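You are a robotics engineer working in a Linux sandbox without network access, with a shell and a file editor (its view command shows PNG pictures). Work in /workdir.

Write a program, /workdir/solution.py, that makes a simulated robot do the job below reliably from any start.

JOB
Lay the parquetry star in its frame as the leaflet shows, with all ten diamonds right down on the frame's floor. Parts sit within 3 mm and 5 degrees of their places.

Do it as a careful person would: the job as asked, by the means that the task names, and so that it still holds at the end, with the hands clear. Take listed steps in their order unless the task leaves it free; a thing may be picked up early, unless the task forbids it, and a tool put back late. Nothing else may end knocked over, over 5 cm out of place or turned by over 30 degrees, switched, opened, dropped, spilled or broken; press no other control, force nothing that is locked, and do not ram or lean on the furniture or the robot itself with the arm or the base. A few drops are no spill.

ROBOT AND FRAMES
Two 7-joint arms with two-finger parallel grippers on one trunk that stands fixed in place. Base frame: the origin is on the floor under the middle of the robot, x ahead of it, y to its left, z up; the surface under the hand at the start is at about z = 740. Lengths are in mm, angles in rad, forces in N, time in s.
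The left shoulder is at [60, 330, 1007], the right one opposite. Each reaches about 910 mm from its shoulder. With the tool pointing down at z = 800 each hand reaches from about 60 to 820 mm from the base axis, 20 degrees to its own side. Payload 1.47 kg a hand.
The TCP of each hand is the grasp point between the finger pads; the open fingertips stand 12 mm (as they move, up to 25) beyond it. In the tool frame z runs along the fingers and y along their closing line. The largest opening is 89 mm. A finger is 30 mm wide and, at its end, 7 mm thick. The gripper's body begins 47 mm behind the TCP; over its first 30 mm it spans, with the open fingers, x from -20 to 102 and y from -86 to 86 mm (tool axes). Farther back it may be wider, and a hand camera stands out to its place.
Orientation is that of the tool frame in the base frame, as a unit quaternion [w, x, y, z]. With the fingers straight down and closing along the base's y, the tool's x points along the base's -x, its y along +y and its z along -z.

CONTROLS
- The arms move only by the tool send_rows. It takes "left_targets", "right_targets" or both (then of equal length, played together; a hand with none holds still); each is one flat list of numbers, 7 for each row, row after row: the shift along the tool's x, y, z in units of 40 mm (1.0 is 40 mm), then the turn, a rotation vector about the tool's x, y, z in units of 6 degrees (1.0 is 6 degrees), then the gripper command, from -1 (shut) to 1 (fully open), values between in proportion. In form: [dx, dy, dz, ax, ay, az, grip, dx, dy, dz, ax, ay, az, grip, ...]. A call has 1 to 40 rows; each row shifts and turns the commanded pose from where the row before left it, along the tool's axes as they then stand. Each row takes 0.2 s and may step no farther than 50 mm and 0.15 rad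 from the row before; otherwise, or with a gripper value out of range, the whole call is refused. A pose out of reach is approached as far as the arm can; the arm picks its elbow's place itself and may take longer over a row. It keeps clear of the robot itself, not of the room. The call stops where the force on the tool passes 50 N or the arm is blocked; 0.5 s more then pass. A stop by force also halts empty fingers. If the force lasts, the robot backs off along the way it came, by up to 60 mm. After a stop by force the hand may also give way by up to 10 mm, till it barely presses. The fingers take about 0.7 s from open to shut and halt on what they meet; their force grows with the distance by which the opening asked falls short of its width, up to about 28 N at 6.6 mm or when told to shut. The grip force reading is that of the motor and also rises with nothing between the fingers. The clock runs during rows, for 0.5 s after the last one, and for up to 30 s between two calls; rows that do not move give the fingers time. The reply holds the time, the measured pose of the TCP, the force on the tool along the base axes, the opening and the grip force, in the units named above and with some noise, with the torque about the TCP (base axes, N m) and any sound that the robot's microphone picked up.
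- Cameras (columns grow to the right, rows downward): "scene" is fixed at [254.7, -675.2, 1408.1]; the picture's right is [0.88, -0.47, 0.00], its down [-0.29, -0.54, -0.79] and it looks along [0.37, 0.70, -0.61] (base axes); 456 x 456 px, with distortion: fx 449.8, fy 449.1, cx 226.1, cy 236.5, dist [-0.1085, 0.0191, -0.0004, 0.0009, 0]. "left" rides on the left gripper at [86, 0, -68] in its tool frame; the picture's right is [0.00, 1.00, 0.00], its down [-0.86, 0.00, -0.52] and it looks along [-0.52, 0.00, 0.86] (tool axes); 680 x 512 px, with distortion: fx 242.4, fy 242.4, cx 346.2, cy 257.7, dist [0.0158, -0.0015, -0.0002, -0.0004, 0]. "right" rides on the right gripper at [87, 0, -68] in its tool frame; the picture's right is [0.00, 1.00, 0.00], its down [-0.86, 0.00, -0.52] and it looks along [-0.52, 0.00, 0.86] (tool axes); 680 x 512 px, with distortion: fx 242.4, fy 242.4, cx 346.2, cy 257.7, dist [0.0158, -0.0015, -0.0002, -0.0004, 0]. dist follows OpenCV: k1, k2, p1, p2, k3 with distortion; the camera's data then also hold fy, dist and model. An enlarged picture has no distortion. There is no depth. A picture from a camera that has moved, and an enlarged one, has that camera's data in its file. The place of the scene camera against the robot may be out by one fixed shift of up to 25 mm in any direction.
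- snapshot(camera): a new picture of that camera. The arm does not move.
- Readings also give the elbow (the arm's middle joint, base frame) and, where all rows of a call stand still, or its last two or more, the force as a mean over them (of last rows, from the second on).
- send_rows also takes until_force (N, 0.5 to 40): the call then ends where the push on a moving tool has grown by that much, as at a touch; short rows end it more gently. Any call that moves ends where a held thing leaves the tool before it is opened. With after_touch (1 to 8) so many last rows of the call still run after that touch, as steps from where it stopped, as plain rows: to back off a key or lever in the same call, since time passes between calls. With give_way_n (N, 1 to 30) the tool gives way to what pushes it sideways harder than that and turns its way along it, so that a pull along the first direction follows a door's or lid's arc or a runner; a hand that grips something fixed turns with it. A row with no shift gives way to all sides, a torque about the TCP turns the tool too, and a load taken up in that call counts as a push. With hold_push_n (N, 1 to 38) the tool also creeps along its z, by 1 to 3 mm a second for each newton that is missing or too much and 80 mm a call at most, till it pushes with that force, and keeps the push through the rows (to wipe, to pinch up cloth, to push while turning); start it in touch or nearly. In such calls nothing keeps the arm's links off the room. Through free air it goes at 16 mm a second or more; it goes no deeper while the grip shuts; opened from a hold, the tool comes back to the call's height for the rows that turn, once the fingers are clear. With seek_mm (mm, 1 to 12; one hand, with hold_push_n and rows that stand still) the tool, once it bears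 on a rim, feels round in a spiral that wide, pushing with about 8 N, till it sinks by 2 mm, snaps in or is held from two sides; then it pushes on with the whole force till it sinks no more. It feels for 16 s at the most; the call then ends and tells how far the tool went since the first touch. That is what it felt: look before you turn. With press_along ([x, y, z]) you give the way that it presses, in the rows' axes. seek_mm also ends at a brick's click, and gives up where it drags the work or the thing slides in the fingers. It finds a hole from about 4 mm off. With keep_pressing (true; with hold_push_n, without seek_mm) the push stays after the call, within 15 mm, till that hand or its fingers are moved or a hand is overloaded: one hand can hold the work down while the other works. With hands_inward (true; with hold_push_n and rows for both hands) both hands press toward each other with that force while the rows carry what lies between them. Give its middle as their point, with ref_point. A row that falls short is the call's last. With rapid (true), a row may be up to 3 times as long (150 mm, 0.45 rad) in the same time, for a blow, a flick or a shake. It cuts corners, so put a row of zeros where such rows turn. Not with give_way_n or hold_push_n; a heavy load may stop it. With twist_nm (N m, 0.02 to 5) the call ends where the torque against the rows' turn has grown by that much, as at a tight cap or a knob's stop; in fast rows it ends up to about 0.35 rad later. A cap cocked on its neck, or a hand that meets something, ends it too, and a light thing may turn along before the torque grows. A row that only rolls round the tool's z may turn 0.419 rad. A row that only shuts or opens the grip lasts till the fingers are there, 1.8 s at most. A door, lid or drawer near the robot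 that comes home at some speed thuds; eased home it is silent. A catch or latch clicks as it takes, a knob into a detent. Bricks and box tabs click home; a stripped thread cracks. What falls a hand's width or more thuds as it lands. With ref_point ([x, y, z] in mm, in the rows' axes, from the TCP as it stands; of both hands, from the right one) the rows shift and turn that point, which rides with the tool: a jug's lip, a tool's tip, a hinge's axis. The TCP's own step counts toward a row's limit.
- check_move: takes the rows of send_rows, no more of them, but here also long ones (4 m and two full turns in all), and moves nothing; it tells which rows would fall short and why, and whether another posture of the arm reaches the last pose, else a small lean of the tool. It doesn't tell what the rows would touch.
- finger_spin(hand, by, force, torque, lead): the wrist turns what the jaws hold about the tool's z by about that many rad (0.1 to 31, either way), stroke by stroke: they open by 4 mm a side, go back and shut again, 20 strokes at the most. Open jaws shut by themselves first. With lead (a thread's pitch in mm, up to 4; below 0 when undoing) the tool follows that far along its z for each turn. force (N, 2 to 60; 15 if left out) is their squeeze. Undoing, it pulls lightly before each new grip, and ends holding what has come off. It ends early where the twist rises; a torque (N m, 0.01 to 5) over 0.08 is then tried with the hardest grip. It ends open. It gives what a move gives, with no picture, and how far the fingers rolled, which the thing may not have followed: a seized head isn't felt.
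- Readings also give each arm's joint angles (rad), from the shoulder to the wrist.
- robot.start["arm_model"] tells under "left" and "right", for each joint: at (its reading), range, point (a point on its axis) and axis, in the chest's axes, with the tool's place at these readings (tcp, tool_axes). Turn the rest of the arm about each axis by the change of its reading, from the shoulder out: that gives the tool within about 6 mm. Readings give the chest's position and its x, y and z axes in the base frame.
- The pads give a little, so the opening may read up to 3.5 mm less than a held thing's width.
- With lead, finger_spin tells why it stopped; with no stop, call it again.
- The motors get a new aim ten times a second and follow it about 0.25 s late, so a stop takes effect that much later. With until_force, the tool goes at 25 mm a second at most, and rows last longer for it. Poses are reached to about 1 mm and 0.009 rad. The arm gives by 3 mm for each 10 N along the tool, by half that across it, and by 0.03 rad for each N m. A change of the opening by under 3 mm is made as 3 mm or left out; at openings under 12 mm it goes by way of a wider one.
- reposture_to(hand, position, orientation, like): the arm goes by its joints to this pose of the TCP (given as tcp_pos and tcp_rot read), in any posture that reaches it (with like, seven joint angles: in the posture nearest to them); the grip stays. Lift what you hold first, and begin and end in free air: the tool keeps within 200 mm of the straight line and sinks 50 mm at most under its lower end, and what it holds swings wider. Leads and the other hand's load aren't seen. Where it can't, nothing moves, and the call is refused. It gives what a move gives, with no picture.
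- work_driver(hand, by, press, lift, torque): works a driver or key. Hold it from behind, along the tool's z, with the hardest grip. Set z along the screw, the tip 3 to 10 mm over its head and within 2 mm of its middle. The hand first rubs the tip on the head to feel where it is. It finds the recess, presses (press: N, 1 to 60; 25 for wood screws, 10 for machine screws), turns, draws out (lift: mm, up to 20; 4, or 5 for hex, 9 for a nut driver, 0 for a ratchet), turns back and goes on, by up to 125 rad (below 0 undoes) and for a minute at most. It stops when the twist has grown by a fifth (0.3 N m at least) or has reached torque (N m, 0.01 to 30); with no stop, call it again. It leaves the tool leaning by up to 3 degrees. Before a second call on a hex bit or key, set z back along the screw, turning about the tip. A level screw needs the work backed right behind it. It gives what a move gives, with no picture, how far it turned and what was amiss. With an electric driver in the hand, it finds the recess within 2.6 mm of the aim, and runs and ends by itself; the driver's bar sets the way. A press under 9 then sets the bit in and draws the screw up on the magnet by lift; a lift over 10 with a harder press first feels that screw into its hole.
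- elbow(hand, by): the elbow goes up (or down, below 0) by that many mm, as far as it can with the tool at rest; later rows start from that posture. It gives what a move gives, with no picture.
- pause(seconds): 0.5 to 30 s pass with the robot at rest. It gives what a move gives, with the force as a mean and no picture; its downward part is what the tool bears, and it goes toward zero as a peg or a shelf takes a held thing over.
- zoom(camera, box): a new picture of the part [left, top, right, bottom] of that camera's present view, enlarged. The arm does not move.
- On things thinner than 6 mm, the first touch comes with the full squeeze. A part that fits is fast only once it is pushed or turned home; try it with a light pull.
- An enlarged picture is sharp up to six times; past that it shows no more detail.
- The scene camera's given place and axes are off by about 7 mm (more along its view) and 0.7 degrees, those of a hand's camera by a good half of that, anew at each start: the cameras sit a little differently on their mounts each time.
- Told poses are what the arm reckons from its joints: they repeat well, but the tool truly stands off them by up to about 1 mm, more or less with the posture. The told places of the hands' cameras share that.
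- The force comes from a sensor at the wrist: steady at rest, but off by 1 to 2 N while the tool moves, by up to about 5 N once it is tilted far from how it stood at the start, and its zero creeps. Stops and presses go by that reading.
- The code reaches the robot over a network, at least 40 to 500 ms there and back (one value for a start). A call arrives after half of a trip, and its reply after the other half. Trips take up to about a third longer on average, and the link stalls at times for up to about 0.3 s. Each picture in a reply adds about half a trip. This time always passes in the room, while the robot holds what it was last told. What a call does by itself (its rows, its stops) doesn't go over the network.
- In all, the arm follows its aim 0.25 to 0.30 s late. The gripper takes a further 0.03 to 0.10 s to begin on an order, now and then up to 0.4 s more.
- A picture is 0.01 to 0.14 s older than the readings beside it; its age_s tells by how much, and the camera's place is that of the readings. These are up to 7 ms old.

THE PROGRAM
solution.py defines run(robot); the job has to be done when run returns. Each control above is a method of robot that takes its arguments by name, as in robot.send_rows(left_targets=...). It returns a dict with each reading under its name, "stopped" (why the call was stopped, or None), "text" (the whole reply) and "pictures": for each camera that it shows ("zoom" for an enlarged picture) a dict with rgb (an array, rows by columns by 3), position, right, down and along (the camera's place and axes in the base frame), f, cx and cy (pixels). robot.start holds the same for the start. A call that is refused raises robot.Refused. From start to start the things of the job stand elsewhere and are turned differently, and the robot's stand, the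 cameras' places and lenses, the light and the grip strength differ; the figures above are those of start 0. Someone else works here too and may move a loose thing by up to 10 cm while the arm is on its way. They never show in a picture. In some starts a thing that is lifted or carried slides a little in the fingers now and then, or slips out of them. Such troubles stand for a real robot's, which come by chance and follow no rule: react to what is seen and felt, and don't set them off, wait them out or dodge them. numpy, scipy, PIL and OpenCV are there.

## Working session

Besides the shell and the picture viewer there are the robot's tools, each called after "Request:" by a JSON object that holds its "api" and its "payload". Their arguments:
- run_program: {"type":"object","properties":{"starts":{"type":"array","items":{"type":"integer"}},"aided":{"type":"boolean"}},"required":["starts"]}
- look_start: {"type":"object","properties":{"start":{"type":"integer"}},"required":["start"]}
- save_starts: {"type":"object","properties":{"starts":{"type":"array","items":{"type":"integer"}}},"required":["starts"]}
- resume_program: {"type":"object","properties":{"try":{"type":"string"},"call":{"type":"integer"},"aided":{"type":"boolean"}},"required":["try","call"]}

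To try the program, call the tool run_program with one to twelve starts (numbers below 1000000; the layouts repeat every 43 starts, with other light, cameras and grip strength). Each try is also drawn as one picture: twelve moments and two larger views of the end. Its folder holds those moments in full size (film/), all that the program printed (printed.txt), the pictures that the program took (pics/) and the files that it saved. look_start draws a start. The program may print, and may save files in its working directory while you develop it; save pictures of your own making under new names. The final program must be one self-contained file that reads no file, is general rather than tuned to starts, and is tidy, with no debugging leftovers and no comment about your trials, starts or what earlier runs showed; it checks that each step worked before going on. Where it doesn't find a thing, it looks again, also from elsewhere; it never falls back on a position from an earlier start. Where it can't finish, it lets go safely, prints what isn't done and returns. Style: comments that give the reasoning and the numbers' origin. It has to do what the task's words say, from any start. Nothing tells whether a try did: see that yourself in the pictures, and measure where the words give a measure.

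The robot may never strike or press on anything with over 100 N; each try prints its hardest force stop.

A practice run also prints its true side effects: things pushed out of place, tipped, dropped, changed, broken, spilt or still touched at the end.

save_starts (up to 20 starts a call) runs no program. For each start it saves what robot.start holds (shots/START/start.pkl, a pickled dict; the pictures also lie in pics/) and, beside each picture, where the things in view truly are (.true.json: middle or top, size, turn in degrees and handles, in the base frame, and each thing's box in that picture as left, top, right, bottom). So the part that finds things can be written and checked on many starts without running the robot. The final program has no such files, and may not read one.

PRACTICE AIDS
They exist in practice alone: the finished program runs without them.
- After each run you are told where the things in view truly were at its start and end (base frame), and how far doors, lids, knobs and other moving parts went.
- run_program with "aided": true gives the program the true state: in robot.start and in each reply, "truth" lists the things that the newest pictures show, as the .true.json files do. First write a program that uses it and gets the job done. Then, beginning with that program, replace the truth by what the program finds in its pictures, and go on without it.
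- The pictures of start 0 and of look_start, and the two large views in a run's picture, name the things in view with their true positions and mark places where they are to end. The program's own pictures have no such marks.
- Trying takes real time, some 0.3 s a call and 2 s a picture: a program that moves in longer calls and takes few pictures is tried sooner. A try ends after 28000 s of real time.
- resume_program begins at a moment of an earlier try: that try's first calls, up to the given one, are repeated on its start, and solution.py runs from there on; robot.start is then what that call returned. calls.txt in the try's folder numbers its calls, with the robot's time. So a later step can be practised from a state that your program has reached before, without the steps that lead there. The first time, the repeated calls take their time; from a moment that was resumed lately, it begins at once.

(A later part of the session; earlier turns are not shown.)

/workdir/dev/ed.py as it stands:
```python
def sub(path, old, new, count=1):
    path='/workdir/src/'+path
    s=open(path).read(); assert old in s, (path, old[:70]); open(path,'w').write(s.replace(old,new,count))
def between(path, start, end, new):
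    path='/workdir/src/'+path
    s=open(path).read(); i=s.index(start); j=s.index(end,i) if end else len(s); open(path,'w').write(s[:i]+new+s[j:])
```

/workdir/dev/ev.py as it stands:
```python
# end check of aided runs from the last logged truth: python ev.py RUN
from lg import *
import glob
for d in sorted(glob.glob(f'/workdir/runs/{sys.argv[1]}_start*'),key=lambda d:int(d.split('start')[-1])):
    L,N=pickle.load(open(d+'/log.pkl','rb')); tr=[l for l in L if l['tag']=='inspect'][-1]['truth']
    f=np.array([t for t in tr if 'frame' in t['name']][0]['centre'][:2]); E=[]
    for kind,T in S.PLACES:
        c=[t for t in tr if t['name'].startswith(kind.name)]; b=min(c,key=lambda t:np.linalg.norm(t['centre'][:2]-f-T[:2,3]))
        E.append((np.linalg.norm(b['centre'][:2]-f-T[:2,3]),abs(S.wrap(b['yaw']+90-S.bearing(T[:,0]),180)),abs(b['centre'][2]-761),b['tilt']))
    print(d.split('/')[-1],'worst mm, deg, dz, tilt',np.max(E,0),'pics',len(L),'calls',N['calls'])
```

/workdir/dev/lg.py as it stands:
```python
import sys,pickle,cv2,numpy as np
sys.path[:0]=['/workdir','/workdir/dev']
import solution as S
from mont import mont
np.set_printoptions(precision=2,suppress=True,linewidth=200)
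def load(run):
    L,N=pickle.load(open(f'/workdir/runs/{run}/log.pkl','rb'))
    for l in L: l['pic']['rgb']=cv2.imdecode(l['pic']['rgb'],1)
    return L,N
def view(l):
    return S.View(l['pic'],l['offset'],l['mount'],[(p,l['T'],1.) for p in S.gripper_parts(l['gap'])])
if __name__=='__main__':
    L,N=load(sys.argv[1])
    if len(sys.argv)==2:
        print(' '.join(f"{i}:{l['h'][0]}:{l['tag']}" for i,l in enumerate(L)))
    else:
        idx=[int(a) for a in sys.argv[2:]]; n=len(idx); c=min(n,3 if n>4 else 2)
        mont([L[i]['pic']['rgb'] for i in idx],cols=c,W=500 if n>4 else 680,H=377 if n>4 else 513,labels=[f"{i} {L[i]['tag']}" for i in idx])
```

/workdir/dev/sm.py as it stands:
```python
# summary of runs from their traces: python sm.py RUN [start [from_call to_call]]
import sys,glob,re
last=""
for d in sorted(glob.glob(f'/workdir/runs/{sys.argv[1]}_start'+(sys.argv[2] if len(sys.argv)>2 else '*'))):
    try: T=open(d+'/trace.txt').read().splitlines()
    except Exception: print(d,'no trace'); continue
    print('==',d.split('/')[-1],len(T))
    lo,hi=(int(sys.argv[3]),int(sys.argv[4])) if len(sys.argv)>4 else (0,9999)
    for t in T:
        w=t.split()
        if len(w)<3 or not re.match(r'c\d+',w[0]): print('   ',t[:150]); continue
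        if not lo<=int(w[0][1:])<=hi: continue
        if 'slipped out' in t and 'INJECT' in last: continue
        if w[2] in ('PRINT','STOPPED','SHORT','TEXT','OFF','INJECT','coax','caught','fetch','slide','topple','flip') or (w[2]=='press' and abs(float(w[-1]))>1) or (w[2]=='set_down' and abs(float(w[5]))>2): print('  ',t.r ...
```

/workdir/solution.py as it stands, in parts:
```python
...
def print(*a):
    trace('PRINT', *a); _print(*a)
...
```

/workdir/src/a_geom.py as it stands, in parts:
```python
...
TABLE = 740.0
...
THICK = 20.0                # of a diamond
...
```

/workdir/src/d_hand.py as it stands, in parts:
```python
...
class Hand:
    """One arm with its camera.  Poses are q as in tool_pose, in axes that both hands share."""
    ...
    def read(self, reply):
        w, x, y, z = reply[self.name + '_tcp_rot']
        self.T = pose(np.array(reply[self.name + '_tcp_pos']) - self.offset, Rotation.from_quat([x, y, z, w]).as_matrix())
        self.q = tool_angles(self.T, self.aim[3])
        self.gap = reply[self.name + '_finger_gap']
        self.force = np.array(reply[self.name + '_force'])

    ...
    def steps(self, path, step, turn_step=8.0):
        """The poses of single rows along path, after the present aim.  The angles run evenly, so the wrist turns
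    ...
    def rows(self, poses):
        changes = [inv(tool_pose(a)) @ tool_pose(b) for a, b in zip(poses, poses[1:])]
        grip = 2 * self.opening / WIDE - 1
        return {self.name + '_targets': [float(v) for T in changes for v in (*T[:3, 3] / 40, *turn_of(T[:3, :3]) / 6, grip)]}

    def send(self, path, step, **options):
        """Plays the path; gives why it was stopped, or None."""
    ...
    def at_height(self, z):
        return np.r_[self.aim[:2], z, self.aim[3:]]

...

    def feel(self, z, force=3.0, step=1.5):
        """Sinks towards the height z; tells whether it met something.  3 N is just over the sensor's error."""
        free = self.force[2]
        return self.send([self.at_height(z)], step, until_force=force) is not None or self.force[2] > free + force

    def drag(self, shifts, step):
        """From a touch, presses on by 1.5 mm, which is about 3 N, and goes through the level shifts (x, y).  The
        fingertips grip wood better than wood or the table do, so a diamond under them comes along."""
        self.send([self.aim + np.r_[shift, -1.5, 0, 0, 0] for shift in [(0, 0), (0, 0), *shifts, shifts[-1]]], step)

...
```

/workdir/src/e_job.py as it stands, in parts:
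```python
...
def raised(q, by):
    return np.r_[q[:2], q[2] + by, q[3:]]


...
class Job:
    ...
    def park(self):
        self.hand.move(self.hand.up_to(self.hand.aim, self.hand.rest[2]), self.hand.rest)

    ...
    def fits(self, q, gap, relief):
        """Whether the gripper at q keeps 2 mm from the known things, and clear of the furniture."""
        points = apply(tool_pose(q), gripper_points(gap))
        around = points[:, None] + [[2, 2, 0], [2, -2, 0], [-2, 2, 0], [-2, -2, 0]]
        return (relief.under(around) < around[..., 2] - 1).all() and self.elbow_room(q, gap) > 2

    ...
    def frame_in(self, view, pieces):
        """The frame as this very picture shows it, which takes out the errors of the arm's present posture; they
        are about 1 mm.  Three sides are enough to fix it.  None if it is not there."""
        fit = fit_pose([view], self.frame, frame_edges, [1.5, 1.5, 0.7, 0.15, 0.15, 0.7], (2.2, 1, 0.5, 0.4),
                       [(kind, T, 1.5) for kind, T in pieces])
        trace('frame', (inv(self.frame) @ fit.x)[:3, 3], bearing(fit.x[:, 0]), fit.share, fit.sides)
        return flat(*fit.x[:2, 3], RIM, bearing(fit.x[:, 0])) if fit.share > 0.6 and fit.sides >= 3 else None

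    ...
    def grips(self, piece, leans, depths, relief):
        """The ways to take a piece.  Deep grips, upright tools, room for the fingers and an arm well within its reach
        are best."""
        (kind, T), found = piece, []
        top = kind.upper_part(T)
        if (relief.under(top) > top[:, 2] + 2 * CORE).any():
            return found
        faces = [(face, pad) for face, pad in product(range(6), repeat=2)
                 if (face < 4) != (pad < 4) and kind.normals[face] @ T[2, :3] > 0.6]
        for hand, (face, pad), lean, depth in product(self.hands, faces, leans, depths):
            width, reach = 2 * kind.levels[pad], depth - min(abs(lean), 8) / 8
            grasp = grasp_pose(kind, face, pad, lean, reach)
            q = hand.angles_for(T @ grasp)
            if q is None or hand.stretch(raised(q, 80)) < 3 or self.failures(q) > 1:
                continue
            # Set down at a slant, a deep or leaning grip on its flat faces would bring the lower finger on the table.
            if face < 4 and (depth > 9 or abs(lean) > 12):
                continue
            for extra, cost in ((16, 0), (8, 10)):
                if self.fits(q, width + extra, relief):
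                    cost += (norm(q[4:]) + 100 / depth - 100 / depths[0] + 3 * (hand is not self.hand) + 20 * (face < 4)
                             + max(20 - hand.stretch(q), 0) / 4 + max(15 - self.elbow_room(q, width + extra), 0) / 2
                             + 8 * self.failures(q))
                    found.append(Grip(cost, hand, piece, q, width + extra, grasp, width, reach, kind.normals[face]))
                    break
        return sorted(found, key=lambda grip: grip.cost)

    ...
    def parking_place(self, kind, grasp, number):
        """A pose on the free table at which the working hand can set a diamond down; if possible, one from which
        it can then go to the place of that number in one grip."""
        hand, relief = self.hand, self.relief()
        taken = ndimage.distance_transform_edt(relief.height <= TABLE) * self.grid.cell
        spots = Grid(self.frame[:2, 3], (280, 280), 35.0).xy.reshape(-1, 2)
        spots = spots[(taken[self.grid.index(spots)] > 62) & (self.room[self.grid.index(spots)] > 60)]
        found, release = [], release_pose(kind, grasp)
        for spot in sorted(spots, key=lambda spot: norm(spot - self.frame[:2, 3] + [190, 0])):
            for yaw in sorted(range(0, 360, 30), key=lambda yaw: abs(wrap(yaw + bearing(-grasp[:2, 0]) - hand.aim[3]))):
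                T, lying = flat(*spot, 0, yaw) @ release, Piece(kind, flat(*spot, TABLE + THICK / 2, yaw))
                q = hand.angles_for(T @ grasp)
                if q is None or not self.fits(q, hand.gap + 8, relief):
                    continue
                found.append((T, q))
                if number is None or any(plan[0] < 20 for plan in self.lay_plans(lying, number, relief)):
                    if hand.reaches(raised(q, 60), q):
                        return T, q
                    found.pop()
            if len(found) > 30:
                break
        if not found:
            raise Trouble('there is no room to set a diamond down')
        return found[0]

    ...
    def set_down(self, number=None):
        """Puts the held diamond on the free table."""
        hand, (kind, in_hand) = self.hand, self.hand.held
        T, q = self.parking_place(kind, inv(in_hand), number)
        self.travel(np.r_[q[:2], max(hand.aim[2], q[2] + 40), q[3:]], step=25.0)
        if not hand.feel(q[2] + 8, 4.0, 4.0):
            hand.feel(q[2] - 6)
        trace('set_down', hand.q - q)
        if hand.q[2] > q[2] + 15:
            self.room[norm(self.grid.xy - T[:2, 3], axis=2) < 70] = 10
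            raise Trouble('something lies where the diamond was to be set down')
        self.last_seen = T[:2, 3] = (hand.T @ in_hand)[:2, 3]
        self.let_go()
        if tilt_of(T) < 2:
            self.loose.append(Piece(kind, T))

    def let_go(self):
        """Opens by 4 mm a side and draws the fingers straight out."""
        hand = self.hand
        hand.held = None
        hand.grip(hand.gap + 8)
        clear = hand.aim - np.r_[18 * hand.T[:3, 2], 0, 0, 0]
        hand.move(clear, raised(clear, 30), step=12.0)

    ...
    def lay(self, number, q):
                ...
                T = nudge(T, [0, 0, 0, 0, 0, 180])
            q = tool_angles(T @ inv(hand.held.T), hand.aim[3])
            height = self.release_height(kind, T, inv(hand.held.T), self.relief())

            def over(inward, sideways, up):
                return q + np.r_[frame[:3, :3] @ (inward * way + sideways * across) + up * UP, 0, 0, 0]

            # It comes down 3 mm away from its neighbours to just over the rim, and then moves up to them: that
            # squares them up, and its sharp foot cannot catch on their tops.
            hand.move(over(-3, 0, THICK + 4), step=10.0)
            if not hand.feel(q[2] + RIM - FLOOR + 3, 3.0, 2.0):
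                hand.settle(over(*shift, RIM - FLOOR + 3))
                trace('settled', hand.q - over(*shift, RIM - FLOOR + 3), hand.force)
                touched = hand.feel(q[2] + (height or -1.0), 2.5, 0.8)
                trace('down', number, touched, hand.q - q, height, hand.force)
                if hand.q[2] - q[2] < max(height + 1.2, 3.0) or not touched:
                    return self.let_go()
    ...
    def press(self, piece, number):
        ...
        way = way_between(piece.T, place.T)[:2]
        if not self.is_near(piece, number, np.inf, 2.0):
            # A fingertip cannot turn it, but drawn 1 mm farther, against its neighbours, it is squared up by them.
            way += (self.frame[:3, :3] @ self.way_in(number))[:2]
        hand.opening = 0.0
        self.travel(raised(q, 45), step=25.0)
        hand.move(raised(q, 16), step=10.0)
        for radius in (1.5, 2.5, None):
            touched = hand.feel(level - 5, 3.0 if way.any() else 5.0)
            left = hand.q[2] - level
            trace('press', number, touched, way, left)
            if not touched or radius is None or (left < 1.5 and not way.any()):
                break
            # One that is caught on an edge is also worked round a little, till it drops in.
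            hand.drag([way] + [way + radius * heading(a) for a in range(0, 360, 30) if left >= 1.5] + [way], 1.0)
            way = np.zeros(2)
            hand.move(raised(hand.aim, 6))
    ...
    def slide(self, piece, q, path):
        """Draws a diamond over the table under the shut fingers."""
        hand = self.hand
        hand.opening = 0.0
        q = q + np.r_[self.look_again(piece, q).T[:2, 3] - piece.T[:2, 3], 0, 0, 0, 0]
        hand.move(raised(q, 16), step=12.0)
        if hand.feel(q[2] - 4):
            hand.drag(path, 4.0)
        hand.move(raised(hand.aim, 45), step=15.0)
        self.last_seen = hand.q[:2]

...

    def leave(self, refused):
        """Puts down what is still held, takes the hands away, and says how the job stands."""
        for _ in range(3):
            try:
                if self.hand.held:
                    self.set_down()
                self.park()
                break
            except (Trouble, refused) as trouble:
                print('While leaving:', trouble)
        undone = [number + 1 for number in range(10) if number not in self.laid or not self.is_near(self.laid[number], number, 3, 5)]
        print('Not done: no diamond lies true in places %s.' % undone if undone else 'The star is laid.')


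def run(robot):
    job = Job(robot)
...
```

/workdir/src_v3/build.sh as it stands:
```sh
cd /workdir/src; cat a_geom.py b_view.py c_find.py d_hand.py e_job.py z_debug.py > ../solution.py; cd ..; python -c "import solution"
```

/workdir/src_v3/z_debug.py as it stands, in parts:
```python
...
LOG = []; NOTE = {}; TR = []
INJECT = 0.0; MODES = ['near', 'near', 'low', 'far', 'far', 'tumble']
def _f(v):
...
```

View /workdir/m.png

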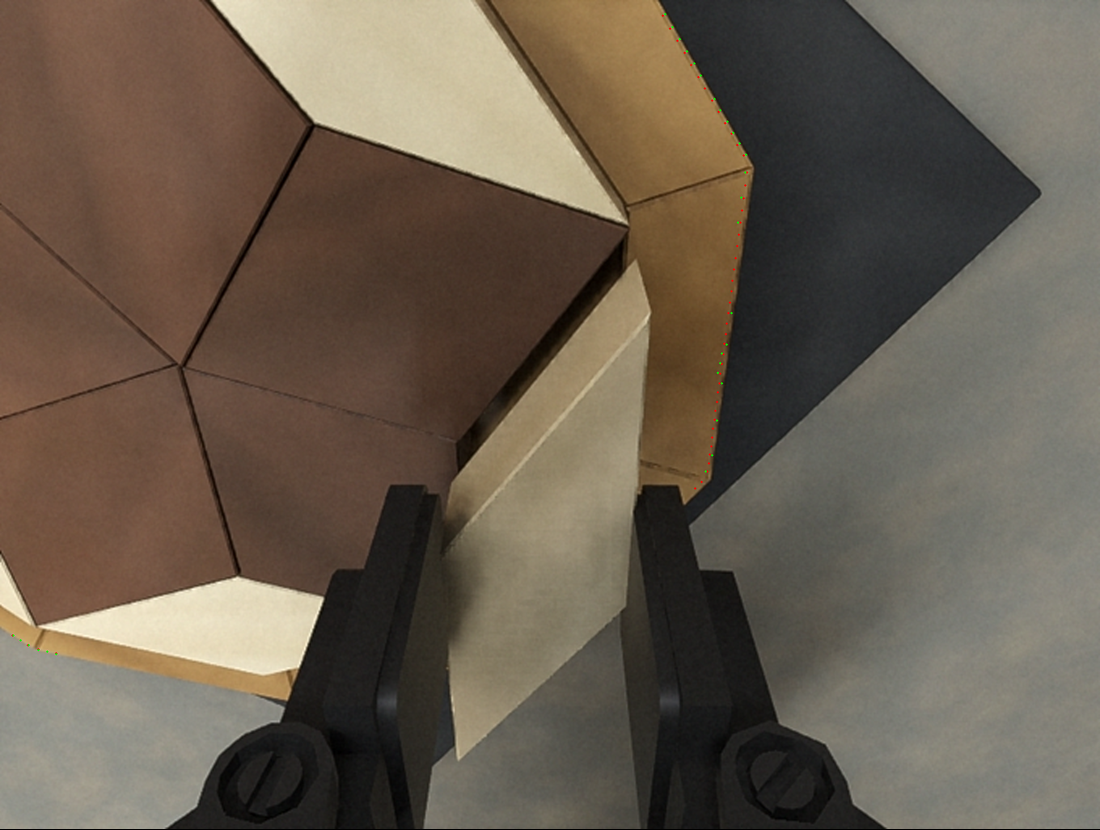

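```bash
cd /workdir && sed -n 80,92p runs/024_start21/calls.txt; cat src/a_geom.py src/b_view.py src/c_find.py src/d_hand.py > solution.py; cat >> solution.py <<'E'
def trace(*a): print(*a)
def run(robot):
    print(robot.start['text'][:600])
    for name in ('left','right'):
        h=Hand(robot,name)
        if h.q[2]<900: break
    h.opening=0.0
    z0=h.q[2]
    for d in (21,19.5,18.5,17.5):
        r=robot.send_rows(**h.rows(h.steps([h.at_height(z0-d)],1.5)),until_force=5.0)
        h.read(r); t=r['text']
        print(d,'stopped',r['stopped'],'dz %.1f'%(h.q[2]-z0),h.force,[l for l in t.splitlines() if not l.startswith(('left','right','chest'))])
        h.aim=h.q if r['stopped'] else h.at_height(z0-d)
        h.send([h.at_height(z0)]*4,5.0); print('   back dz %.1f'%(h.q[2]-z0)); h.aim=h.q; h.send([h.at_height(z0)]*4,5.0)
E
```

```text
80 131.4 s send_rows
81 135.7 s send_rows
82 136.7 s send_rows
83 138.5 s send_rows
84 139.7 s send_rows
85 139.8 s check_move
86 140.9 s send_rows
87 142.3 s send_rows
88 145.7 s send_rows
89 147.1 s send_rows
90 148.3 s send_rows
91 150.5 s send_rows
92 151.8 s send_rows
```

Request:
{"api": "resume_program", "payload": {"try": "024_start21", "call": 87}}

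```text
start 21: the program ran to its end; ended at 169 s after 12 calls; force stops 0; side effects: none; picture: runs/025_start21/film.png
truly, at the start (base frame, mm): broad diamond middle [503.0, 132.0, 750.0], turned -74.0 degrees; broad diamond middle [561.0, 279.0, 750.0], turned -92.0 degrees; broad diamond middle [615.0, 139.0, 750.0], turned -96.0 degrees; broad diamond middle [723.0, 134.0, 750.0], turned -96.0 degrees; broad diamond middle [671.0, 277.0, 750.0], turned -99.0 degrees; slim diamond middle [552.0, -213.0, 750.0], turned -93.0 degrees; slim diamond middle [440.0, -300.0, 750.0], turned 55.0 degrees; slim diamond middle [576.0, -327.0, 750.0], turned -97.0 degrees; slim diamond middle [699.0, -244.0, 750.0], turned -98.0 degrees; slim diamond middle [690.0, -364.0, 750.0], turned -80.0 degrees; brass finial middle [488.0, 490.0, 895.0], turned -180.0 degrees; ten-sided frame middle [585.0, -50.0, 752.0], turned -90.0 degrees; top rail middle [600.0, 490.0, 868.0], turned 180.0 degrees; drawer front middle [535.0, -465.0, 808.0], turned 0.0 degrees; spindle middle [534.0, 490.0, 816.0], turned -180.0 degrees; spindle middle [578.0, 490.0, 816.0], turned 180.0 degrees
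truly, at the end (base frame, mm): broad diamond middle [618.0, -75.0, 761.0], turned -125.0 degrees; broad diamond middle [619.0, -28.0, 761.0], turned -54.0 degrees; broad diamond middle [615.0, 139.0, 750.0], turned -96.0 degrees; broad diamond middle [723.0, 134.0, 750.0], turned -96.0 degrees; broad diamond middle [671.0, 277.0, 750.0], turned -99.0 degrees; slim diamond middle [552.0, -213.0, 750.0], turned -93.0 degrees; slim diamond middle [440.0, -300.0, 750.0], turned 55.0 degrees; slim diamond middle [576.0, -327.0, 750.0], turned -97.0 degrees; slim diamond middle [699.0, -244.0, 750.0], turned -98.0 degrees; slim diamond middle [690.0, -364.0, 750.0], turned -80.0 degrees; ten-sided frame middle [585.0, -50.0, 752.0], turned -90.0 degrees; parquetry leaflet middle [889.0, 110.0, 873.0], turned -90.0 degrees; drawer front middle [535.0, -465.0, 808.0], turned 0.0 degrees; divider middle [595.0, -465.0, 800.0], turned 0.0 degrees; divider middle [645.0, -465.0, 800.0], turned 0.0 degrees; slotted block middle [620.0, -465.0, 755.0], turned 0.0 degrees
time_s: 142.3
left_tcp_pos: [617.0, -25.3, 811.9]
left_tcp_rot: [-0.004, -0.545, 0.838, -0.003]
left_force: [0.2, 0.2, 0.1]
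left_moment: [-0.02, 0.03, -0.01]
left_finger_gap: 0.0
left_grip_force: 22.9
left_joint angles: [0.665, 0.829, -0.148, 1.285, 0.136, 1.037, -1.494]
left_elbow: [262.0, 181.0, 1166.8]
right_tcp_pos: [341.5, -352.4, 1009.6]
right_tcp_rot: [0.0, 0.257, 0.966, 0.002]
right_force: [0.1, -0.1, 0.4]
right_moment: [0.01, 0.01, 0.0]
right_finger_gap: 88.7
right_grip_force: 0.1
right_joint angles: [0.145, -0.696, -0.176, 2.506, -0.112, 1.326, -2.585]
right_elbow: [-85.1, -360.8, 12
21 stopped stopped in row 14 (left hand): the force on the tool changed by as much as was asked; the commanded pose now lies on the row's line, as far along as the tool got dz -17.3 [-0.3  0.2  0.8] ['time_s: 146.0', "stopped in row 14 (left hand): the force on the tool changed by as much as was asked; the commanded pose now lies on the row's line, as far along as the tool got"]
   back dz 0.0
19.5 stopped None dz -17.2 [-1.6  0.8  3.4] ['time_s: 152.7']
   back dz -0.1
18.5 stopped None dz -17.2 [-0.6  0.2  1.6] ['time_s: 159.3']
   back dz -0.2
17.5 stopped None dz -17.2 [-0.5  0.4  1.1] ['time_s: 165.8']
   back dz 0.0
```

```bash
cd /workdir && PYTHONPATH=dev python - <<'E'
from ed import *
between('d_hand.py','''    def feel(self, z''','''    def drag(self''','''    def feel(self, z, force=3.0, step=1.5):
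        """Sinks towards the height z; tells whether a touch ended that.  3 N is just over the sensor's error.  The
        arm gives by up to 0.8 mm to a newton, so z has to lie well below what is felt for."""
        return self.send([self.at_height(z)], step, until_force=force) is not None

''')
sub('e_job.py',"hand.feel(level - 5, 3.0 if way.any() else 5.0)","hand.feel(level - 8, 3.0 if way.any() else 5.0)")
sub('e_job.py',"if hand.feel(q[2] - 4):","if hand.feel(q[2] - 7):")
sub('e_job.py',"hand.feel(q[2] - 6)","hand.feel(q[2] - 7)")
sub('e_job.py',"Three sides are enough to fix it.","Two sides are enough to fix it.")
sub('e_job.py',"fit.share > 0.6 and fit.sides >= 3","fit.share > 0.6 and fit.sides >= 2")
sub('e_job.py',"""            width, reach = 2 * kind.levels[pad], depth - min(abs(lean), 8) / 8
""","""            # A leaning fingertip has one corner lower than its middle; that corner stays 3 mm over the table.
            width = 2 * kind.levels[pad]
            reach = min(depth - min(abs(lean), 8) / 8, THICK - 3 - 15 * np.sin(np.radians(abs(lean))))
""")
sub('e_job.py',"if q is None or not self.fits(q, hand.gap + 8, relief):","if q is None or not self.fits(raised(q, 4), hand.gap + 8, relief):")
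between('e_job.py','''    def leave(self, refused):''','''        undone = ''','''    def leave(self, refused):
        """Puts down what is still held, if need be right where the hand is, takes the hands away, and says how the
        job stands."""
        for attempt in range(4):
            try:
                if self.hand.held and attempt < 2:
                    self.set_down()
                elif self.hand.held:
                    self.hand.feel(TABLE, 3.0, 3.0)
                    self.let_go()
                self.park()
                break
            except (Trouble, refused) as trouble:
                print('While leaving:', trouble)
''')
sub('e_job.py',"and its sharp foot cannot catch on their tops","and its foot cannot catch on their tops")
E
sed -i 's/^INJECT = 0.0/INJECT = 0.5/' src/z_debug.py; sh src/build.sh; python -c "import solution"
```

```text
(no output)
```

Request:
{"api": "run_program", "payload": {"starts": [32,35,37,38,39,40,41,42], "aided": true}}

```text
start 32: the program ran to its end; ended at 669 s after 401 calls; force stops 0; side effects: none; picture: runs/026_start32/film.png
truly, at the start (base frame, mm): broad diamond middle [422.0, 159.0, 750.0], turned -91.0 degrees; broad diamond middle [512.0, 319.0, 750.0], turned -64.0 degrees; broad diamond middle [605.0, 179.0, 750.0], turned -87.0 degrees; broad diamond middle [720.0, 165.0, 750.0], turned -103.0 degrees; broad diamond middle [709.0, 305.0, 750.0], turned -180.0 degrees; slim diamond middle [500.0, -212.0, 750.0], turned -94.0 degrees; slim diamond middle [606.0, -327.0, 750.0], turned -93.0 degrees; slim diamond middle [615.0, -169.0, 750.0], turned -90.0 degrees; slim diamond middle [721.0, -173.0, 750.0], turned -99.0 degrees; slim diamond middle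 [695.0, -258.0, 750.0], turned -66.0 degrees; ten-sided frame middle [585.0, 0.0, 752.0], turned -90.0 degrees; brass finial middle [488.0, 540.0, 895.0], turned -180.0 degrees; top rail middle [600.0, 540.0, 868.0], turned 180.0 degrees; spindle middle [534.0, 540.0, 816.0], turned -180.0 degrees; spindle middle [578.0, 540.0, 816.0], turned 180.0 degrees; drawer front middle [535.0, -415.0, 808.0], turned 0.0 degrees
truly, at the end (base frame, mm): broad diamond middle [618.0, -24.0, 761.0], turned -126.0 degrees; broad diamond middle [618.0, 23.0, 761.0], turned -54.0 degrees; broad diamond middle [573.0, 38.0, 761.0], turned -162.0 degrees; broad diamond middle [546.0, 0.0, 761.0], turned -90.0 degrees; broad diamond middle [573.0, -39.0, 761.0], turned 162.0 degrees; slim diamond middle [650.0, 0.0, 761.0], turned 0.0 degrees; slim diamond middle [605.0, -63.0, 761.0], turned -72.0 degrees; slim diamond middle [606.0, 62.0, 761.0], turned -108.0 degrees; slim diamond middle [533.0, 39.0, 761.0], turned 145.0 degrees; slim diamond middle [533.0, -38.0, 761.0], turned -144.0 degrees; brass finial middle [488.0, 540.0, 895.0], turned -180.0 degrees; drawer front middle [535.0, -415.0, 808.0], turned 0.0 degrees; spindle middle [534.0, 540.0, 816.0], turned -180.0 degrees; divider middle [595.0, -415.0, 800.0], turned 0.0 degrees; top rail middle [600.0, 540.0, 868.0], turned 180.0 degrees; spindle middle [578.0, 540.0, 816.0], turned 180.0 degrees
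Trying again: the diamond slipped out of the fingers
Trying again: the diamond slipped out of the fingers
Trying again: the diamond slipped out of the fingers
Trying again: the diamond slipped out of the fingers
Trying again: the diamond slipped out of the fingers
Trying again: the diamond slipped out of the fingers
The star is laid.

start 35: the program ran to its end; ended at 889 s after 413 calls; force stops 0; side effects: none; picture: runs/026_start35/film.png
truly, at the start (base frame, mm): broad diamond middle [474.0, 219.0, 750.0], turned -160.0 degrees; broad diamond middle [496.0, 347.0, 750.0], turned -58.0 degrees; broad diamond middle [610.0, 328.0, 750.0], turned -112.0 degrees; broad diamond middle [677.0, 225.0, 750.0], turned -110.0 degrees; broad diamond middle [716.0, 319.0, 750.0], turned -89.0 degrees; slim diamond middle [492.0, -116.0, 750.0], turned -77.0 degrees; slim diamond middle [514.0, -227.0, 750.0], turned -82.0 degrees; slim diamond middle [625.0, -178.0, 750.0], turned -86.0 degrees; slim diamond middle [670.0, -124.0, 750.0], turned -94.0 degrees; slim diamond middle [664.0, -239.0, 750.0], turned -64.0 degrees; drawer front middle [535.0, -365.0, 808.0], turned 0.0 degrees; divider middle [595.0, -365.0, 800.0], turned 0.0 degrees; ten-sided frame middle [585.0, 50.0, 752.0], turned -90.0 degrees; divider middle [645.0, -365.0, 800.0], turned 0.0 degrees; brass finial middle [488.0, 590.0, 895.0], turned -180.0 degrees; slotted block middle [620.0, -365.0, 755.0], turned 0.0 degrees
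truly, at the end (base frame, mm): broad diamond middle [618.0, 26.0, 761.0], turned -126.0 degrees; broad diamond middle [618.0, 74.0, 761.0], turned -54.0 degrees; broad diamond middle [573.0, 89.0, 761.0], turned -162.0 degrees; broad diamond middle [545.0, 50.0, 761.0], turned -90.0 degrees; broad diamond middle [572.0, 12.0, 761.0], turned -19.0 degrees; slim diamond middle [651.0, 50.0, 761.0], turned 0.0 degrees; slim diamond middle [532.0, 88.0, 761.0], turned 144.0 degrees; slim diamond middle [606.0, 112.0, 761.0], turned -108.0 degrees; slim diamond middle [605.0, -13.0, 761.0], turned 108.0 degrees; slim diamond middle [533.0, 12.0, 761.0], turned 35.0 degrees; drawer front middle [535.0, -365.0, 808.0], turned 0.0 degrees; brass finial middle [488.0, 590.0, 895.0], turned -180.0 degrees; divider middle [595.0, -365.0, 800.0], turned 0.0 degrees; spindle middle [534.0, 590.0, 816.0], turned -180.0 degrees; divider middle [645.0, -365.0, 800.0], turned 0.0 degrees; slotted block middle [620.0, -365.0, 755.0], turned 0.0 degrees
Trying again: the diamond slipped out of the fingers
Trying again: the diamond slipped out of the fingers
Trying again: the diamond slipped out of the fingers
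Trying again: the fingers met something on their way down
Trying again: the diamond slipped out of the fingers
Trying again: the diamond slipped out of the fingers
Trying again: the diamond slipped out of the fingers
The star is laid.

start 37: the program ran to its end; ended at 579 s after 353 calls; force stops 0; side effects: none; picture: runs/026_start37/film.png
truly, at the start (base frame, mm): broad diamond middle [514.0, 181.0, 750.0], turned -84.0 degrees; broad diamond middle [446.0, 262.0, 750.0], turned -86.0 degrees; broad diamond middle [603.0, 265.0, 750.0], turned -91.0 degrees; broad diamond middle [676.0, 188.0, 750.0], turned -87.0 degrees; broad diamond middle [715.0, 331.0, 750.0], turned -97.0 degrees; slim diamond middle [477.0, -181.0, 750.0], turned -62.0 degrees; slim diamond middle [579.0, -306.0, 750.0], turned -83.0 degrees; slim diamond middle [608.0, -191.0, 750.0], turned -72.0 degrees; slim diamond middle [720.0, -180.0, 750.0], turned -99.0 degrees; slim diamond middle [708.0, -284.0, 750.0], turned -58.0 degrees; drawer front middle [535.0, -415.0, 808.0], turned 0.0 degrees; ten-sided frame middle [585.0, 0.0, 752.0], turned -90.0 degrees; brass finial middle [488.0, 540.0, 895.0], turned -180.0 degrees; divider middle [595.0, -415.0, 800.0], turned 0.0 degrees; divider middle [645.0, -415.0, 800.0], turned 0.0 degrees; top rail middle [600.0, 540.0, 868.0], turned 180.0 degrees
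truly, at the end (base frame, mm): broad diamond middle [618.0, -23.0, 761.0], turned -126.0 degrees; broad diamond middle [618.0, 24.0, 761.0], turned -54.0 degrees; broad diamond middle [573.0, 38.0, 761.0], turned -162.0 degrees; broad diamond middle [544.0, 0.0, 761.0], turned -90.0 degrees; broad diamond middle [573.0, -38.0, 761.0], turned -18.0 degrees; slim diamond middle [651.0, 0.0, 761.0], turned 0.0 degrees; slim diamond middle [533.0, -39.0, 761.0], turned 36.0 degrees; slim diamond middle [606.0, 62.0, 761.0], turned -108.0 degrees; slim diamond middle [532.0, 38.0, 761.0], turned 144.0 degrees; slim diamond middle [605.0, -62.0, 761.0], turned -72.0 degrees; brass finial middle [488.0, 540.0, 895.0], turned -180.0 degrees; drawer front middle [535.0, -415.0, 808.0], turned 0.0 degrees; spindle middle [534.0, 540.0, 816.0], turned -180.0 degrees; divider middle [595.0, -415.0, 800.0], turned 0.0 degrees; top rail middle [600.0, 540.0, 868.0], turned 180.0 degrees; spindle middle [578.0, 540.0, 816.0], turned 180.0 degrees
Trying again: the diamond slipped out of the fingers
Trying again: the diamond slipped out of the fingers
The star is laid.

start 38: the program ran to its end; ended at 705 s after 382 calls; force stops 0; side effects: none; picture: runs/026_start38/film.png
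truly, at the start (base frame, mm): broad diamond middle [446.0, 219.0, 750.0], turned -48.0 degrees; broad diamond middle [523.0, 342.0, 750.0], turned -89.0 degrees; broad diamond middle [613.0, 244.0, 750.0], turned 6.0 degrees; broad diamond middle [705.0, 242.0, 750.0], turned -82.0 degrees; broad diamond middle [719.0, 360.0, 750.0], turned -95.0 degrees; slim diamond middle [554.0, -126.0, 750.0], turned -86.0 degrees; slim diamond middle [520.0, -252.0, 750.0], turned -115.0 degrees; slim diamond middle [601.0, -183.0, 750.0], turned -85.0 degrees; slim diamond middle [718.0, -154.0, 750.0], turned -94.0 degrees; slim diamond middle [675.0, -266.0, 750.0], turned -67.0 degrees; lower drawer side middle [570.0, -580.0, 755.0], turned -90.0 degrees; drawer front middle [535.0, -365.0, 808.0], turned 0.0 degrees; divider middle [595.0, -365.0, 800.0], turned 0.0 degrees; divider middle [645.0, -365.0, 800.0], turned 0.0 degrees; ten-sided frame middle [585.0, 50.0, 752.0], turned -90.0 degrees; slotted block middle [620.0, -365.0, 755.0], turned 0.0 degrees
truly, at the end (base frame, mm): broad diamond middle [618.0, 26.0, 761.0], turned -126.0 degrees; broad diamond middle [545.0, 50.0, 761.0], turned -90.0 degrees; broad diamond middle [573.0, 88.0, 761.0], turned 18.0 degrees; broad diamond middle [618.0, 73.0, 761.0], turned -54.0 degrees; broad diamond middle [572.0, 12.0, 761.0], turned -18.0 degrees; slim diamond middle [650.0, 49.0, 761.0], turned 0.0 degrees; slim diamond middle [532.0, 89.0, 761.0], turned 144.0 degrees; slim diamond middle [605.0, 112.0, 761.0], turned -108.0 degrees; slim diamond middle [532.0, 12.0, 761.0], turned -145.0 degrees; slim diamond middle [605.0, -12.0, 761.0], turned -72.0 degrees; drawer front middle [535.0, -365.0, 808.0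], turned 0.0 degrees; brass finial middle [488.0, 590.0, 895.0], turned -180.0 degrees; divider middle [595.0, -365.0, 800.0], turned 0.0 degrees; spindle middle [534.0, 590.0, 816.0], turned -180.0 degrees; divider middle [645.0, -365.0, 800.0], turned 0.0 degrees; slotted block middle [620.0, -365.0, 755.0], turned 0.0 degrees
Trying again: the diamond slipped out of the fingers
Trying again: the fingers met something on their way down
Trying again: the diamond slipped out of the fingers
Trying again: the diamond slipped out of the fingers
Trying again: the diamond slipped out of the fingers
The star is laid.

start 39: the program ran to its end; ended at 782 s after 433 calls; force stops 0; side effects: none; picture: runs/026_start39/film.png
truly, at the start (base frame, mm): broad diamond middle [513.0, 71.0, 750.0], turned -75.0 degrees; broad diamond middle [455.0, 161.0, 750.0], turned -80.0 degrees; broad diamond middle [611.0, 164.0, 750.0], turned -74.0 degrees; broad diamond middle [723.0, 88.0, 750.0], turned -101.0 degrees; broad diamond middle [721.0, 201.0, 750.0], turned -80.0 degrees; slim diamond middle [455.0, -281.0, 750.0], turned -92.0 degrees; slim diamond middle [493.0, -400.0, 750.0], turned -64.0 degrees; slim diamond middle [601.0, -288.0, 750.0], turned -48.0 degrees; slim diamond middle [710.0, -264.0, 750.0], turned -90.0 degrees; slim diamond middle [685.0, -371.0, 750.0], turned -83.0 degrees; ten-sided frame middle [585.0, -100.0, 752.0], turned -90.0 degrees; brass finial middle [488.0, 440.0, 895.0], turned -180.0 degrees; drawer front middle [535.0, -515.0, 808.0], turned 0.0 degrees
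truly, at the end (base frame, mm): broad diamond middle [618.0, -124.0, 761.0], turned -126.0 degrees; broad diamond middle [573.0, -62.0, 761.0], turned 18.0 degrees; broad diamond middle [618.0, -77.0, 761.0], turned -54.0 degrees; broad diamond middle [545.0, -100.0, 761.0], turned -90.0 degrees; broad diamond middle [573.0, -138.0, 761.0], turned -18.0 degrees; slim diamond middle [605.0, -38.0, 761.0], turned -108.0 degrees; slim diamond middle [533.0, -62.0, 761.0], turned -37.0 degrees; slim diamond middle [650.0, -100.0, 761.0], turned 0.0 degrees; slim diamond middle [532.0, -138.0, 761.0], turned -144.0 degrees; slim diamond middle [605.0, -162.0, 761.0], turned -72.0 degrees; brass finial middle [488.0, 440.0, 895.0], turned -180.0 degrees; spindle middle [534.0, 440.0, 816.0], turned -180.0 degrees; top rail middle [600.0, 440.0, 868.0], turned 180.0 degrees; spindle middle [578.0, 440.0, 816.0], turned 180.0 degrees; drawer front middle [535.0, -515.0, 808.0], turned 0.0 degrees; spindle middle [622.0, 440.0, 816.0], turned 180.0 degrees
Trying again: the diamond slipped out of the fingers
Trying again: the diamond slipped out of the fingers
Trying again: the diamond slipped out of the fingers
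Trying again: the diamond slipped out of the fingers
Trying again: the diamond slipped out of the fingers
The star is laid.

start 40: the program ran to its end; ended at 612 s after 336 calls; force stops 0; side effects: none; picture: runs/026_start40/film.png
truly, at the start (base frame, mm): broad diamond middle [523.0, 219.0, 750.0], turned -76.0 degrees; broad diamond middle [540.0, 353.0, 750.0], turned -94.0 degrees; broad diamond middle [656.0, 263.0, 750.0], turned -97.0 degrees; broad diamond middle [762.0, 234.0, 750.0], turned -85.0 degrees; broad diamond middle [734.0, 347.0, 750.0], turned -94.0 degrees; slim diamond middle [565.0, -145.0, 750.0], turned -77.0 degrees; slim diamond middle [554.0, -250.0, 750.0], turned -86.0 degrees; slim diamond middle [689.0, -179.0, 750.0], turned -88.0 degrees; slim diamond middle [749.0, -125.0, 750.0], turned -81.0 degrees; slim diamond middle [749.0, -244.0, 750.0], turned -81.0 degrees; drawer front middle [585.0, -365.0, 808.0], turned 0.0 degrees; divider middle [645.0, -365.0, 800.0], turned 0.0 degrees; divider middle [695.0, -365.0, 800.0], turned 0.0 degrees; drawer back middle [745.0, -365.0, 808.0], turned 0.0 degrees; slotted block middle [670.0, -365.0, 755.0], turned 0.0 degrees; brass finial middle [538.0, 590.0, 895.0], turned -180.0 degrees
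truly, at the end (base frame, mm): broad diamond middle [668.0, 73.0, 761.0], turned -54.0 degrees; broad diamond middle [624.0, 88.0, 761.0], turned -162.0 degrees; broad diamond middle [668.0, 26.0, 761.0], turned -126.0 degrees; broad diamond middle [622.0, 12.0, 761.0], turned -18.0 degrees; broad diamond middle [595.0, 51.0, 761.0], turned -90.0 degrees; slim diamond middle [701.0, 50.0, 761.0], turned 0.0 degrees; slim diamond middle [582.0, 88.0, 761.0], turned -36.0 degrees; slim diamond middle [656.0, 112.0, 761.0], turned -109.0 degrees; slim diamond middle [654.0, -12.0, 761.0], turned -72.0 degrees; slim diamond middle [582.0, 12.0, 761.0], turned -144.0 degrees; drawer front middle [585.0, -365.0, 808.0], turned 0.0 degrees; brass finial middle [538.0, 590.0, 895.0], turned -180.0 degrees; divider middle [645.0, -365.0, 800.0], turned 0.0 degrees; spindle middle [584.0, 590.0, 816.0], turned -180.0 degrees; divider middle [695.0, -365.0, 800.0], turned 0.0 degrees; top rail middle [650.0, 590.0, 868.0], turned 180.0 degrees
Trying again: the fingers did not close on the sides of the diamond
Trying again: the diamond slipped out of the fingers
The star is laid.

start 41: the program ran to its end; ended at 615 s after 352 calls; force stops 0; side effects: none; picture: runs/026_start41/film.png
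truly, at the start (base frame, mm): broad diamond middle [426.0, 169.0, 750.0], turned -76.0 degrees; broad diamond middle [449.0, 283.0, 750.0], turned -10.0 degrees; broad diamond middle [579.0, 186.0, 750.0], turned -56.0 degrees; broad diamond middle [713.0, 177.0, 750.0], turned -101.0 degrees; broad diamond middle [650.0, 306.0, 750.0], turned -107.0 degrees; slim diamond middle [466.0, -177.0, 750.0], turned -102.0 degrees; slim diamond middle [534.0, -293.0, 750.0], turned -116.0 degrees; slim diamond middle [601.0, -187.0, 750.0], turned -86.0 degrees; slim diamond middle [720.0, -180.0, 750.0], turned -99.0 degrees; slim diamond middle [663.0, -304.0, 750.0], turned -116.0 degrees; ten-sided frame middle [585.0, 0.0, 752.0], turned -90.0 degrees; brass finial middle [488.0, 540.0, 895.0], turned -180.0 degrees; top rail middle [600.0, 540.0, 868.0], turned 180.0 degrees; spindle middle [534.0, 540.0, 816.0], turned -180.0 degrees; spindle middle [578.0, 540.0, 816.0], turned 180.0 degrees; parquetry leaflet middle [886.0, 141.0, 873.0], turned -90.0 degrees
truly, at the end (base frame, mm): broad diamond middle [618.0, -24.0, 761.0], turned -126.0 degrees; broad diamond middle [618.0, 23.0, 761.0], turned -54.0 degrees; broad diamond middle [573.0, 38.0, 761.0], turned 18.0 degrees; broad diamond middle [573.0, -39.0, 761.0], turned -18.0 degrees; broad diamond middle [545.0, 0.0, 761.0], turned -90.0 degrees; slim diamond middle [651.0, 0.0, 761.0], turned 0.0 degrees; slim diamond middle [533.0, 39.0, 761.0], turned 144.0 degrees; slim diamond middle [606.0, 62.0, 761.0], turned -108.0 degrees; slim diamond middle [606.0, -62.0, 761.0], turned -72.0 degrees; slim diamond middle [533.0, -38.0, 761.0], turned -144.0 degrees; drawer front middle [535.0, -415.0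, 808.0], turned 0.0 degrees; spindle middle [534.0, 540.0, 816.0], turned -180.0 degrees; divider middle [595.0, -415.0, 800.0], turned 0.0 degrees; top rail middle [600.0, 540.0, 868.0], turned 180.0 degrees; spindle middle [578.0, 540.0, 816.0], turned 180.0 degrees; divider middle [645.0, -415.0, 800.0], turned 0.0 degrees
Trying again: the diamond slipped out of the fingers
Trying again: the fingers did not close on the sides of the diamond
Trying again: the diamond slipped out of the fingers
Trying again: the diamond slipped out of the fingers
The star is laid.

start 42: the program ran to its end; ended at 955 s after 469 calls; force stops 0; side effects: none; picture: runs/026_start42/film.png
truly, at the start (base frame, mm): broad diamond middle [549.0, 137.0, 750.0], turned -100.0 degrees; broad diamond middle [624.0, 265.0, 750.0], turned -112.0 degrees; broad diamond middle [675.0, 178.0, 750.0], turned -86.0 degrees; broad diamond middle [771.0, 132.0, 750.0], turned -97.0 degrees; broad diamond middle [745.0, 263.0, 750.0], turned -68.0 degrees; slim diamond middle [567.0, -233.0, 750.0], turned -98.0 degrees; slim diamond middle [635.0, -327.0, 750.0], turned -85.0 degrees; slim diamond middle [685.0, -275.0, 750.0], turned -90.0 degrees; slim diamond middle [766.0, -220.0, 750.0], turned -109.0 degrees; slim diamond middle [672.0, -390.0, 750.0], turned -87.0 degrees; brass finial middle [538.0, 490.0, 895.0], turned -180.0 degrees; drawer front middle [585.0, -465.0, 808.0], turned 0.0 degrees; spindle middle [584.0, 490.0, 816.0], turned -180.0 degrees; top rail middle [650.0, 490.0, 868.0], turned 180.0 degrees; lower drawer side middle [620.0, -680.0, 755.0], turned -90.0 degrees; divider middle [645.0, -465.0, 800.0], turned 0.0 degrees
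truly, at the end (base frame, mm): broad diamond middle [668.0, -74.0, 761.0], turned -126.0 degrees; broad diamond middle [624.0, -12.0, 761.0], turned -162.0 degrees; broad diamond middle [668.0, -26.0, 761.0], turned -54.0 degrees; broad diamond middle [623.0, -88.0, 761.0], turned -18.0 degrees; broad diamond middle [595.0, -50.0, 761.0], turned -90.0 degrees; slim diamond middle [656.0, 12.0, 761.0], turned -109.0 degrees; slim diamond middle [582.0, -11.0, 761.0], turned -36.0 degrees; slim diamond middle [701.0, -50.0, 761.0], turned 0.0 degrees; slim diamond middle [582.0, -88.0, 761.0], turned -144.0 degrees; slim diamond middle [656.0, -112.0, 761.0], turned -72.0 degrees; brass finial middle [538.0, 490.0, 895.0], turned -180.0 degrees; spindle middle [584.0, 490.0, 816.0], turned -180.0 degrees; drawer front middle [585.0, -465.0, 808.0], turned 0.0 degrees; top rail middle [650.0, 490.0, 868.0], turned 180.0 degrees; spindle middle [628.0, 490.0, 816.0], turned 180.0 degrees; divider middle [645.0, -465.0, 800.0], turned 0.0 degrees
Trying again: the diamond slipped out of the fingers
Trying again: the diamond slipped out of the fingers
Trying again: the diamond slipped out of the fingers
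Trying again: the diamond slipped out of the fingers
Trying again: the diamond slipped out of the fingers
Trying again: the diamond slipped out of the fingers
The star is laid.
```

```bash
cd /workdir; python dev/sm.py 026 | grep -v -e " OFF " -e "SHORT" -e "STOPPED" | cut -c1-110; python dev/ev.py 026
```

```text
== 026_start32 386
   c40 p9 INJECT 0 near [3.4 -1.5] 0.28 32.00
   c47 p11 coax 0 [615.6 -24.7 760.5] 0.08 [2.7 0.9 0.7]
   c127 p19 INJECT 3 near [-1.5 -0.7] -2.27 32.00
   c134 p21 coax 3 [546.5 -2.4 760.9] 0.16 [-1.3 2.5 -0.2]
   c153 p23 INJECT 4 far [-15.3 56.2] -25.29 32.00
   c191 p29 INJECT 5 near [-1.1 1.4] -3.04 32.00
   c199 p31 fetch 5 left 26.26 [668.4 3.2 805.5 86.6 0.1 2.3] 87.71
   c251 p38 INJECT 6 far [-25.7 22.6] 4.67 32.00
   c311 p46 fetch 8 right 27.94 [683.4 -260.0 772.2 -174.6 24.0 0.0] 0.05
   c333 p48 INJECT 8 far [-13.8 -24.7] -3.42 32.00
   c368 p53 slide right 24.25 [606.0 -328.9 782.8 -93.2 -0.0 -0.0] ((0 10) (0 20) (0 30))
   c401 p58 PRINT The star is laid.
== 026_start35 472
   c88 p15 INJECT 2 far [-10.7 14.5] 11.91 32.00
   c96 p17 fetch 2 left 5.02 [562.9 96.5 786.5 157.5 -2.0 4.6] 9.25
   c142 p22 INJECT 3 near [-1.2 0.4] 1.58 32.00
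   c149 p24 coax 3 [545.7 48.7 760.5] 0.06 [-1.5 0.2 0.6]
   c191 p29 INJECT 5 tumble [-58.8 -97.0] 5.69 47.00
   c199 p31 fetch 5 left 7.07 [605.3 -62.6 789.7 73.2 3.0 -6.4] 21.92
   c209 p32 set_down [0.4 1.4 2.5 -0.2 0.0 -0.1]
   c243 p36 ! the fingers met something on their way down
   c263 p39 caught [0.7 0.0 8.2 -0.3 -0.0 0.3]
   c293 p42 INJECT 7 far [-10.0 38.0] -7.52 32.00
   c335 p48 INJECT 8 tumble [-88.2 -75.3] 1.02 47.00
   c369 p52 fetch 9 right 24.82 [425.6 -84.3 787.6 -28.6 0.7 -0.5] 89.50
   c394 p56 INJECT 9 near [-0.2 1.9] -1.86 32.00
   c401 p58 coax 9 [603.8 -14.1 760.6] 0.07 [0.6 0.3 0.5]
   c413 p59 PRINT The star is laid.
== 026_start37 297
   c89 p14 coax 0 [616.3 -26.6 761.0] 0.01 [1.1 1.8 -1.2]
   c109 p16 INJECT 2 near [-0.1 -3.5] -0.69 32.00
   c199 p28 INJECT 5 far [-63.0 23.9] 21.84 32.00
   c307 p42 coax 7 [533.8 39.2 761.0] 0.01 [-1.5 -1.1 0.2]
   c318 p43 slide right 15.92 [706.7 -284.4 784.5 -27.8 -0.0 -0.0] ((-10 0) (-20 0) (-30 0) (-40 0) (-50 0))
   c353 p48 PRINT The star is laid.
== 026_start38 411
   c43 p9 INJECT 0 low [0.3 0.5] 0 24.83
   c85 p15 ! the fingers met something on their way down
   c170 p26 ! the diamond slipped out of the fingers
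   c209 p33 INJECT 5 near [-4.4 0.5] 0.30 32.00
   c256 p39 INJECT 6 near [0.1 2.6] 0.30 32.00
   c263 p41 coax 6 [604.9 109.0 768.4] 11.57 [-0.5 0.0 0.1]
   c276 p43 coax 6 [604.2 107.4 760.3] 0.09 [0.2 1.5 -0.5]
   c346 p50 slide right 16.31 [671.6 -269.3 784.9 -67.6 -0.0 -0.0] ((-10 10) (-20 20))
   c382 p55 PRINT The star is laid.
== 026_start39 480
   c42 p9 INJECT 0 tumble [-113.4 11.8] 26.46 47.00
   c136 p21 INJECT 3 far [-61.6 -15.3] -6.05 32.00
   c144 p23 fetch 3 left 5.39 [473.0 -123.1 786.8 27.2 -2.2 4.9] 26.62
   c185 p27 fetch 4 left 27.09 [713.4 193.3 771.6 46.3 -18.0 0.0] 0.02
   c260 p35 INJECT 6 low [0.6 3.1] 0 22.31
   c267 p37 coax 6 [604.3 -39.3 771.0] 14.92 [0.4 0.0 0.1]
   c277 p39 coax 6 [604.8 -40.7 760.5] 0.01 [-0.0 1.4 0.3]
   c322 p44 INJECT 8 near [4.1 -0.6] -0.53 32.00
   c330 p46 fetch 8 right 49.56 [539.9 -145.4 805.9 -56.5 5.6 19.2] 70.85
   c369 p52 fetch 9 right 25.27 [672.8 -371.1 772.1 -191.7 24.1 -0.1] 0.16
   c392 p54 INJECT 9 far [-7.6 12.4] -3.75 32.00
   c433 p59 PRINT The star is laid.
== 026_start40 275
   c41 p9 ! the fingers did not close on the sides of the diamond
   c104 p17 INJECT 2 far [-12.2 -13.1] -13.15 32.00
   c272 p37 coax 7 [584.7 87.7 761.0] 0.02 [-1.8 0.0 0.6]
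   c336 p44 PRINT The star is laid.
== 026_start41 330
   c40 p9 INJECT 0 far [-11.8 0.3] 15.03 32.00
   c87 p15 ! the fingers did not close on the sides of the diamond
   c103 p17 INJECT 1 low [-0.2 2.3] 0 25.70
   c110 p19 coax 1 [613.6 24.5 760.8] 0.11 [2.7 -1.4 0.2]
   c203 p30 INJECT 5 far [-2.5 -12.4] 21.01 32.00
   c211 p32 fetch 5 left 49.04 [643.1 -10.8 805.6 98.7 -2.0 19.4] 70.60
   c352 p50 PRINT The star is laid.
== 026_start42 605
   c117 p18 INJECT 3 far [-5.5 -1.4] -11.12 32.00
   c125 p20 fetch 3 left 5.23 [588.2 -51.6 786.5 24.2 0.2 -5.2] 8.07
   c161 p24 fetch 4 left 19.43 [764.1 131.2 771.2 29.1 -18.0 0.1] 0.08
   c183 p26 INJECT 4 far [-51.2 -16.2] 13.11 32.00
   c252 p35 INJECT 6 near [-1.7 1.9] -1.73 32.00
   c259 p37 coax 6 [654.6 13.4 761.6] 0.01 [0.2 0.3 -0.1]
   c278 p39 INJECT 7 far [-18.1 -46.5] -5.44 32.00
   c286 p41 fetch 7 right 5.20 [554.8 -64.6 800.2 -110.9 2.9 -4.3] 15.54
   c321 p45 coax 7 [580.9 -12.2 761.0] 0.02 [0.9 1.7 0.2]
   c341 p47 INJECT 8 tumble [-19.0 126.8] -16.27 47.00
   c349 p49 fetch 8 right 25.23 [556.8 63.4 788.6 -84.8 -0.2 -1.3] 88.74
   c392 p56 coax 7 [583.5 -10.0 761.0] 0.03 [-1.8 -0.6 0.1]
   c403 p57 slide right 36.13 [666.2 -398.4 786.9 -116.7 -10.0 0.0] ((0 10) (0 20))
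   c420 p60 INJECT 9 far [-53.0 -44.6] -8.92 32.00
   c428 p62 fetch 9 right 25.88 [608.5 -176.9 784.2 -188.0 0.2 -1.9] 88.10
   c469 p68 PRINT The star is laid.
026_start32 worst mm, deg, dz, tilt [1.45 1.   0.   0.  ] pics 59 calls 401
026_start35 worst mm, deg, dz, tilt [  1.06   1.     0.   180.  ] pics 60 calls 413
026_start37 worst mm, deg, dz, tilt [1.09 0.   0.   0.  ] pics 49 calls 353
026_start38 worst mm, deg, dz, tilt [1.1 1.  0.  0. ] pics 56 calls 382
026_start39 worst mm, deg, dz, tilt [1.06 1.   0.   0.  ] pics 60 calls 433
026_start40 worst mm, deg, dz, tilt [1.57 1.   0.   0.  ] pics 45 calls 336
026_start41 worst mm, deg, dz, tilt [1.09 0.   0.   0.  ] pics 51 calls 352
026_start42 worst mm, deg, dz, tilt [1.57 1.   0.   0.  ] pics 69 calls 469
```

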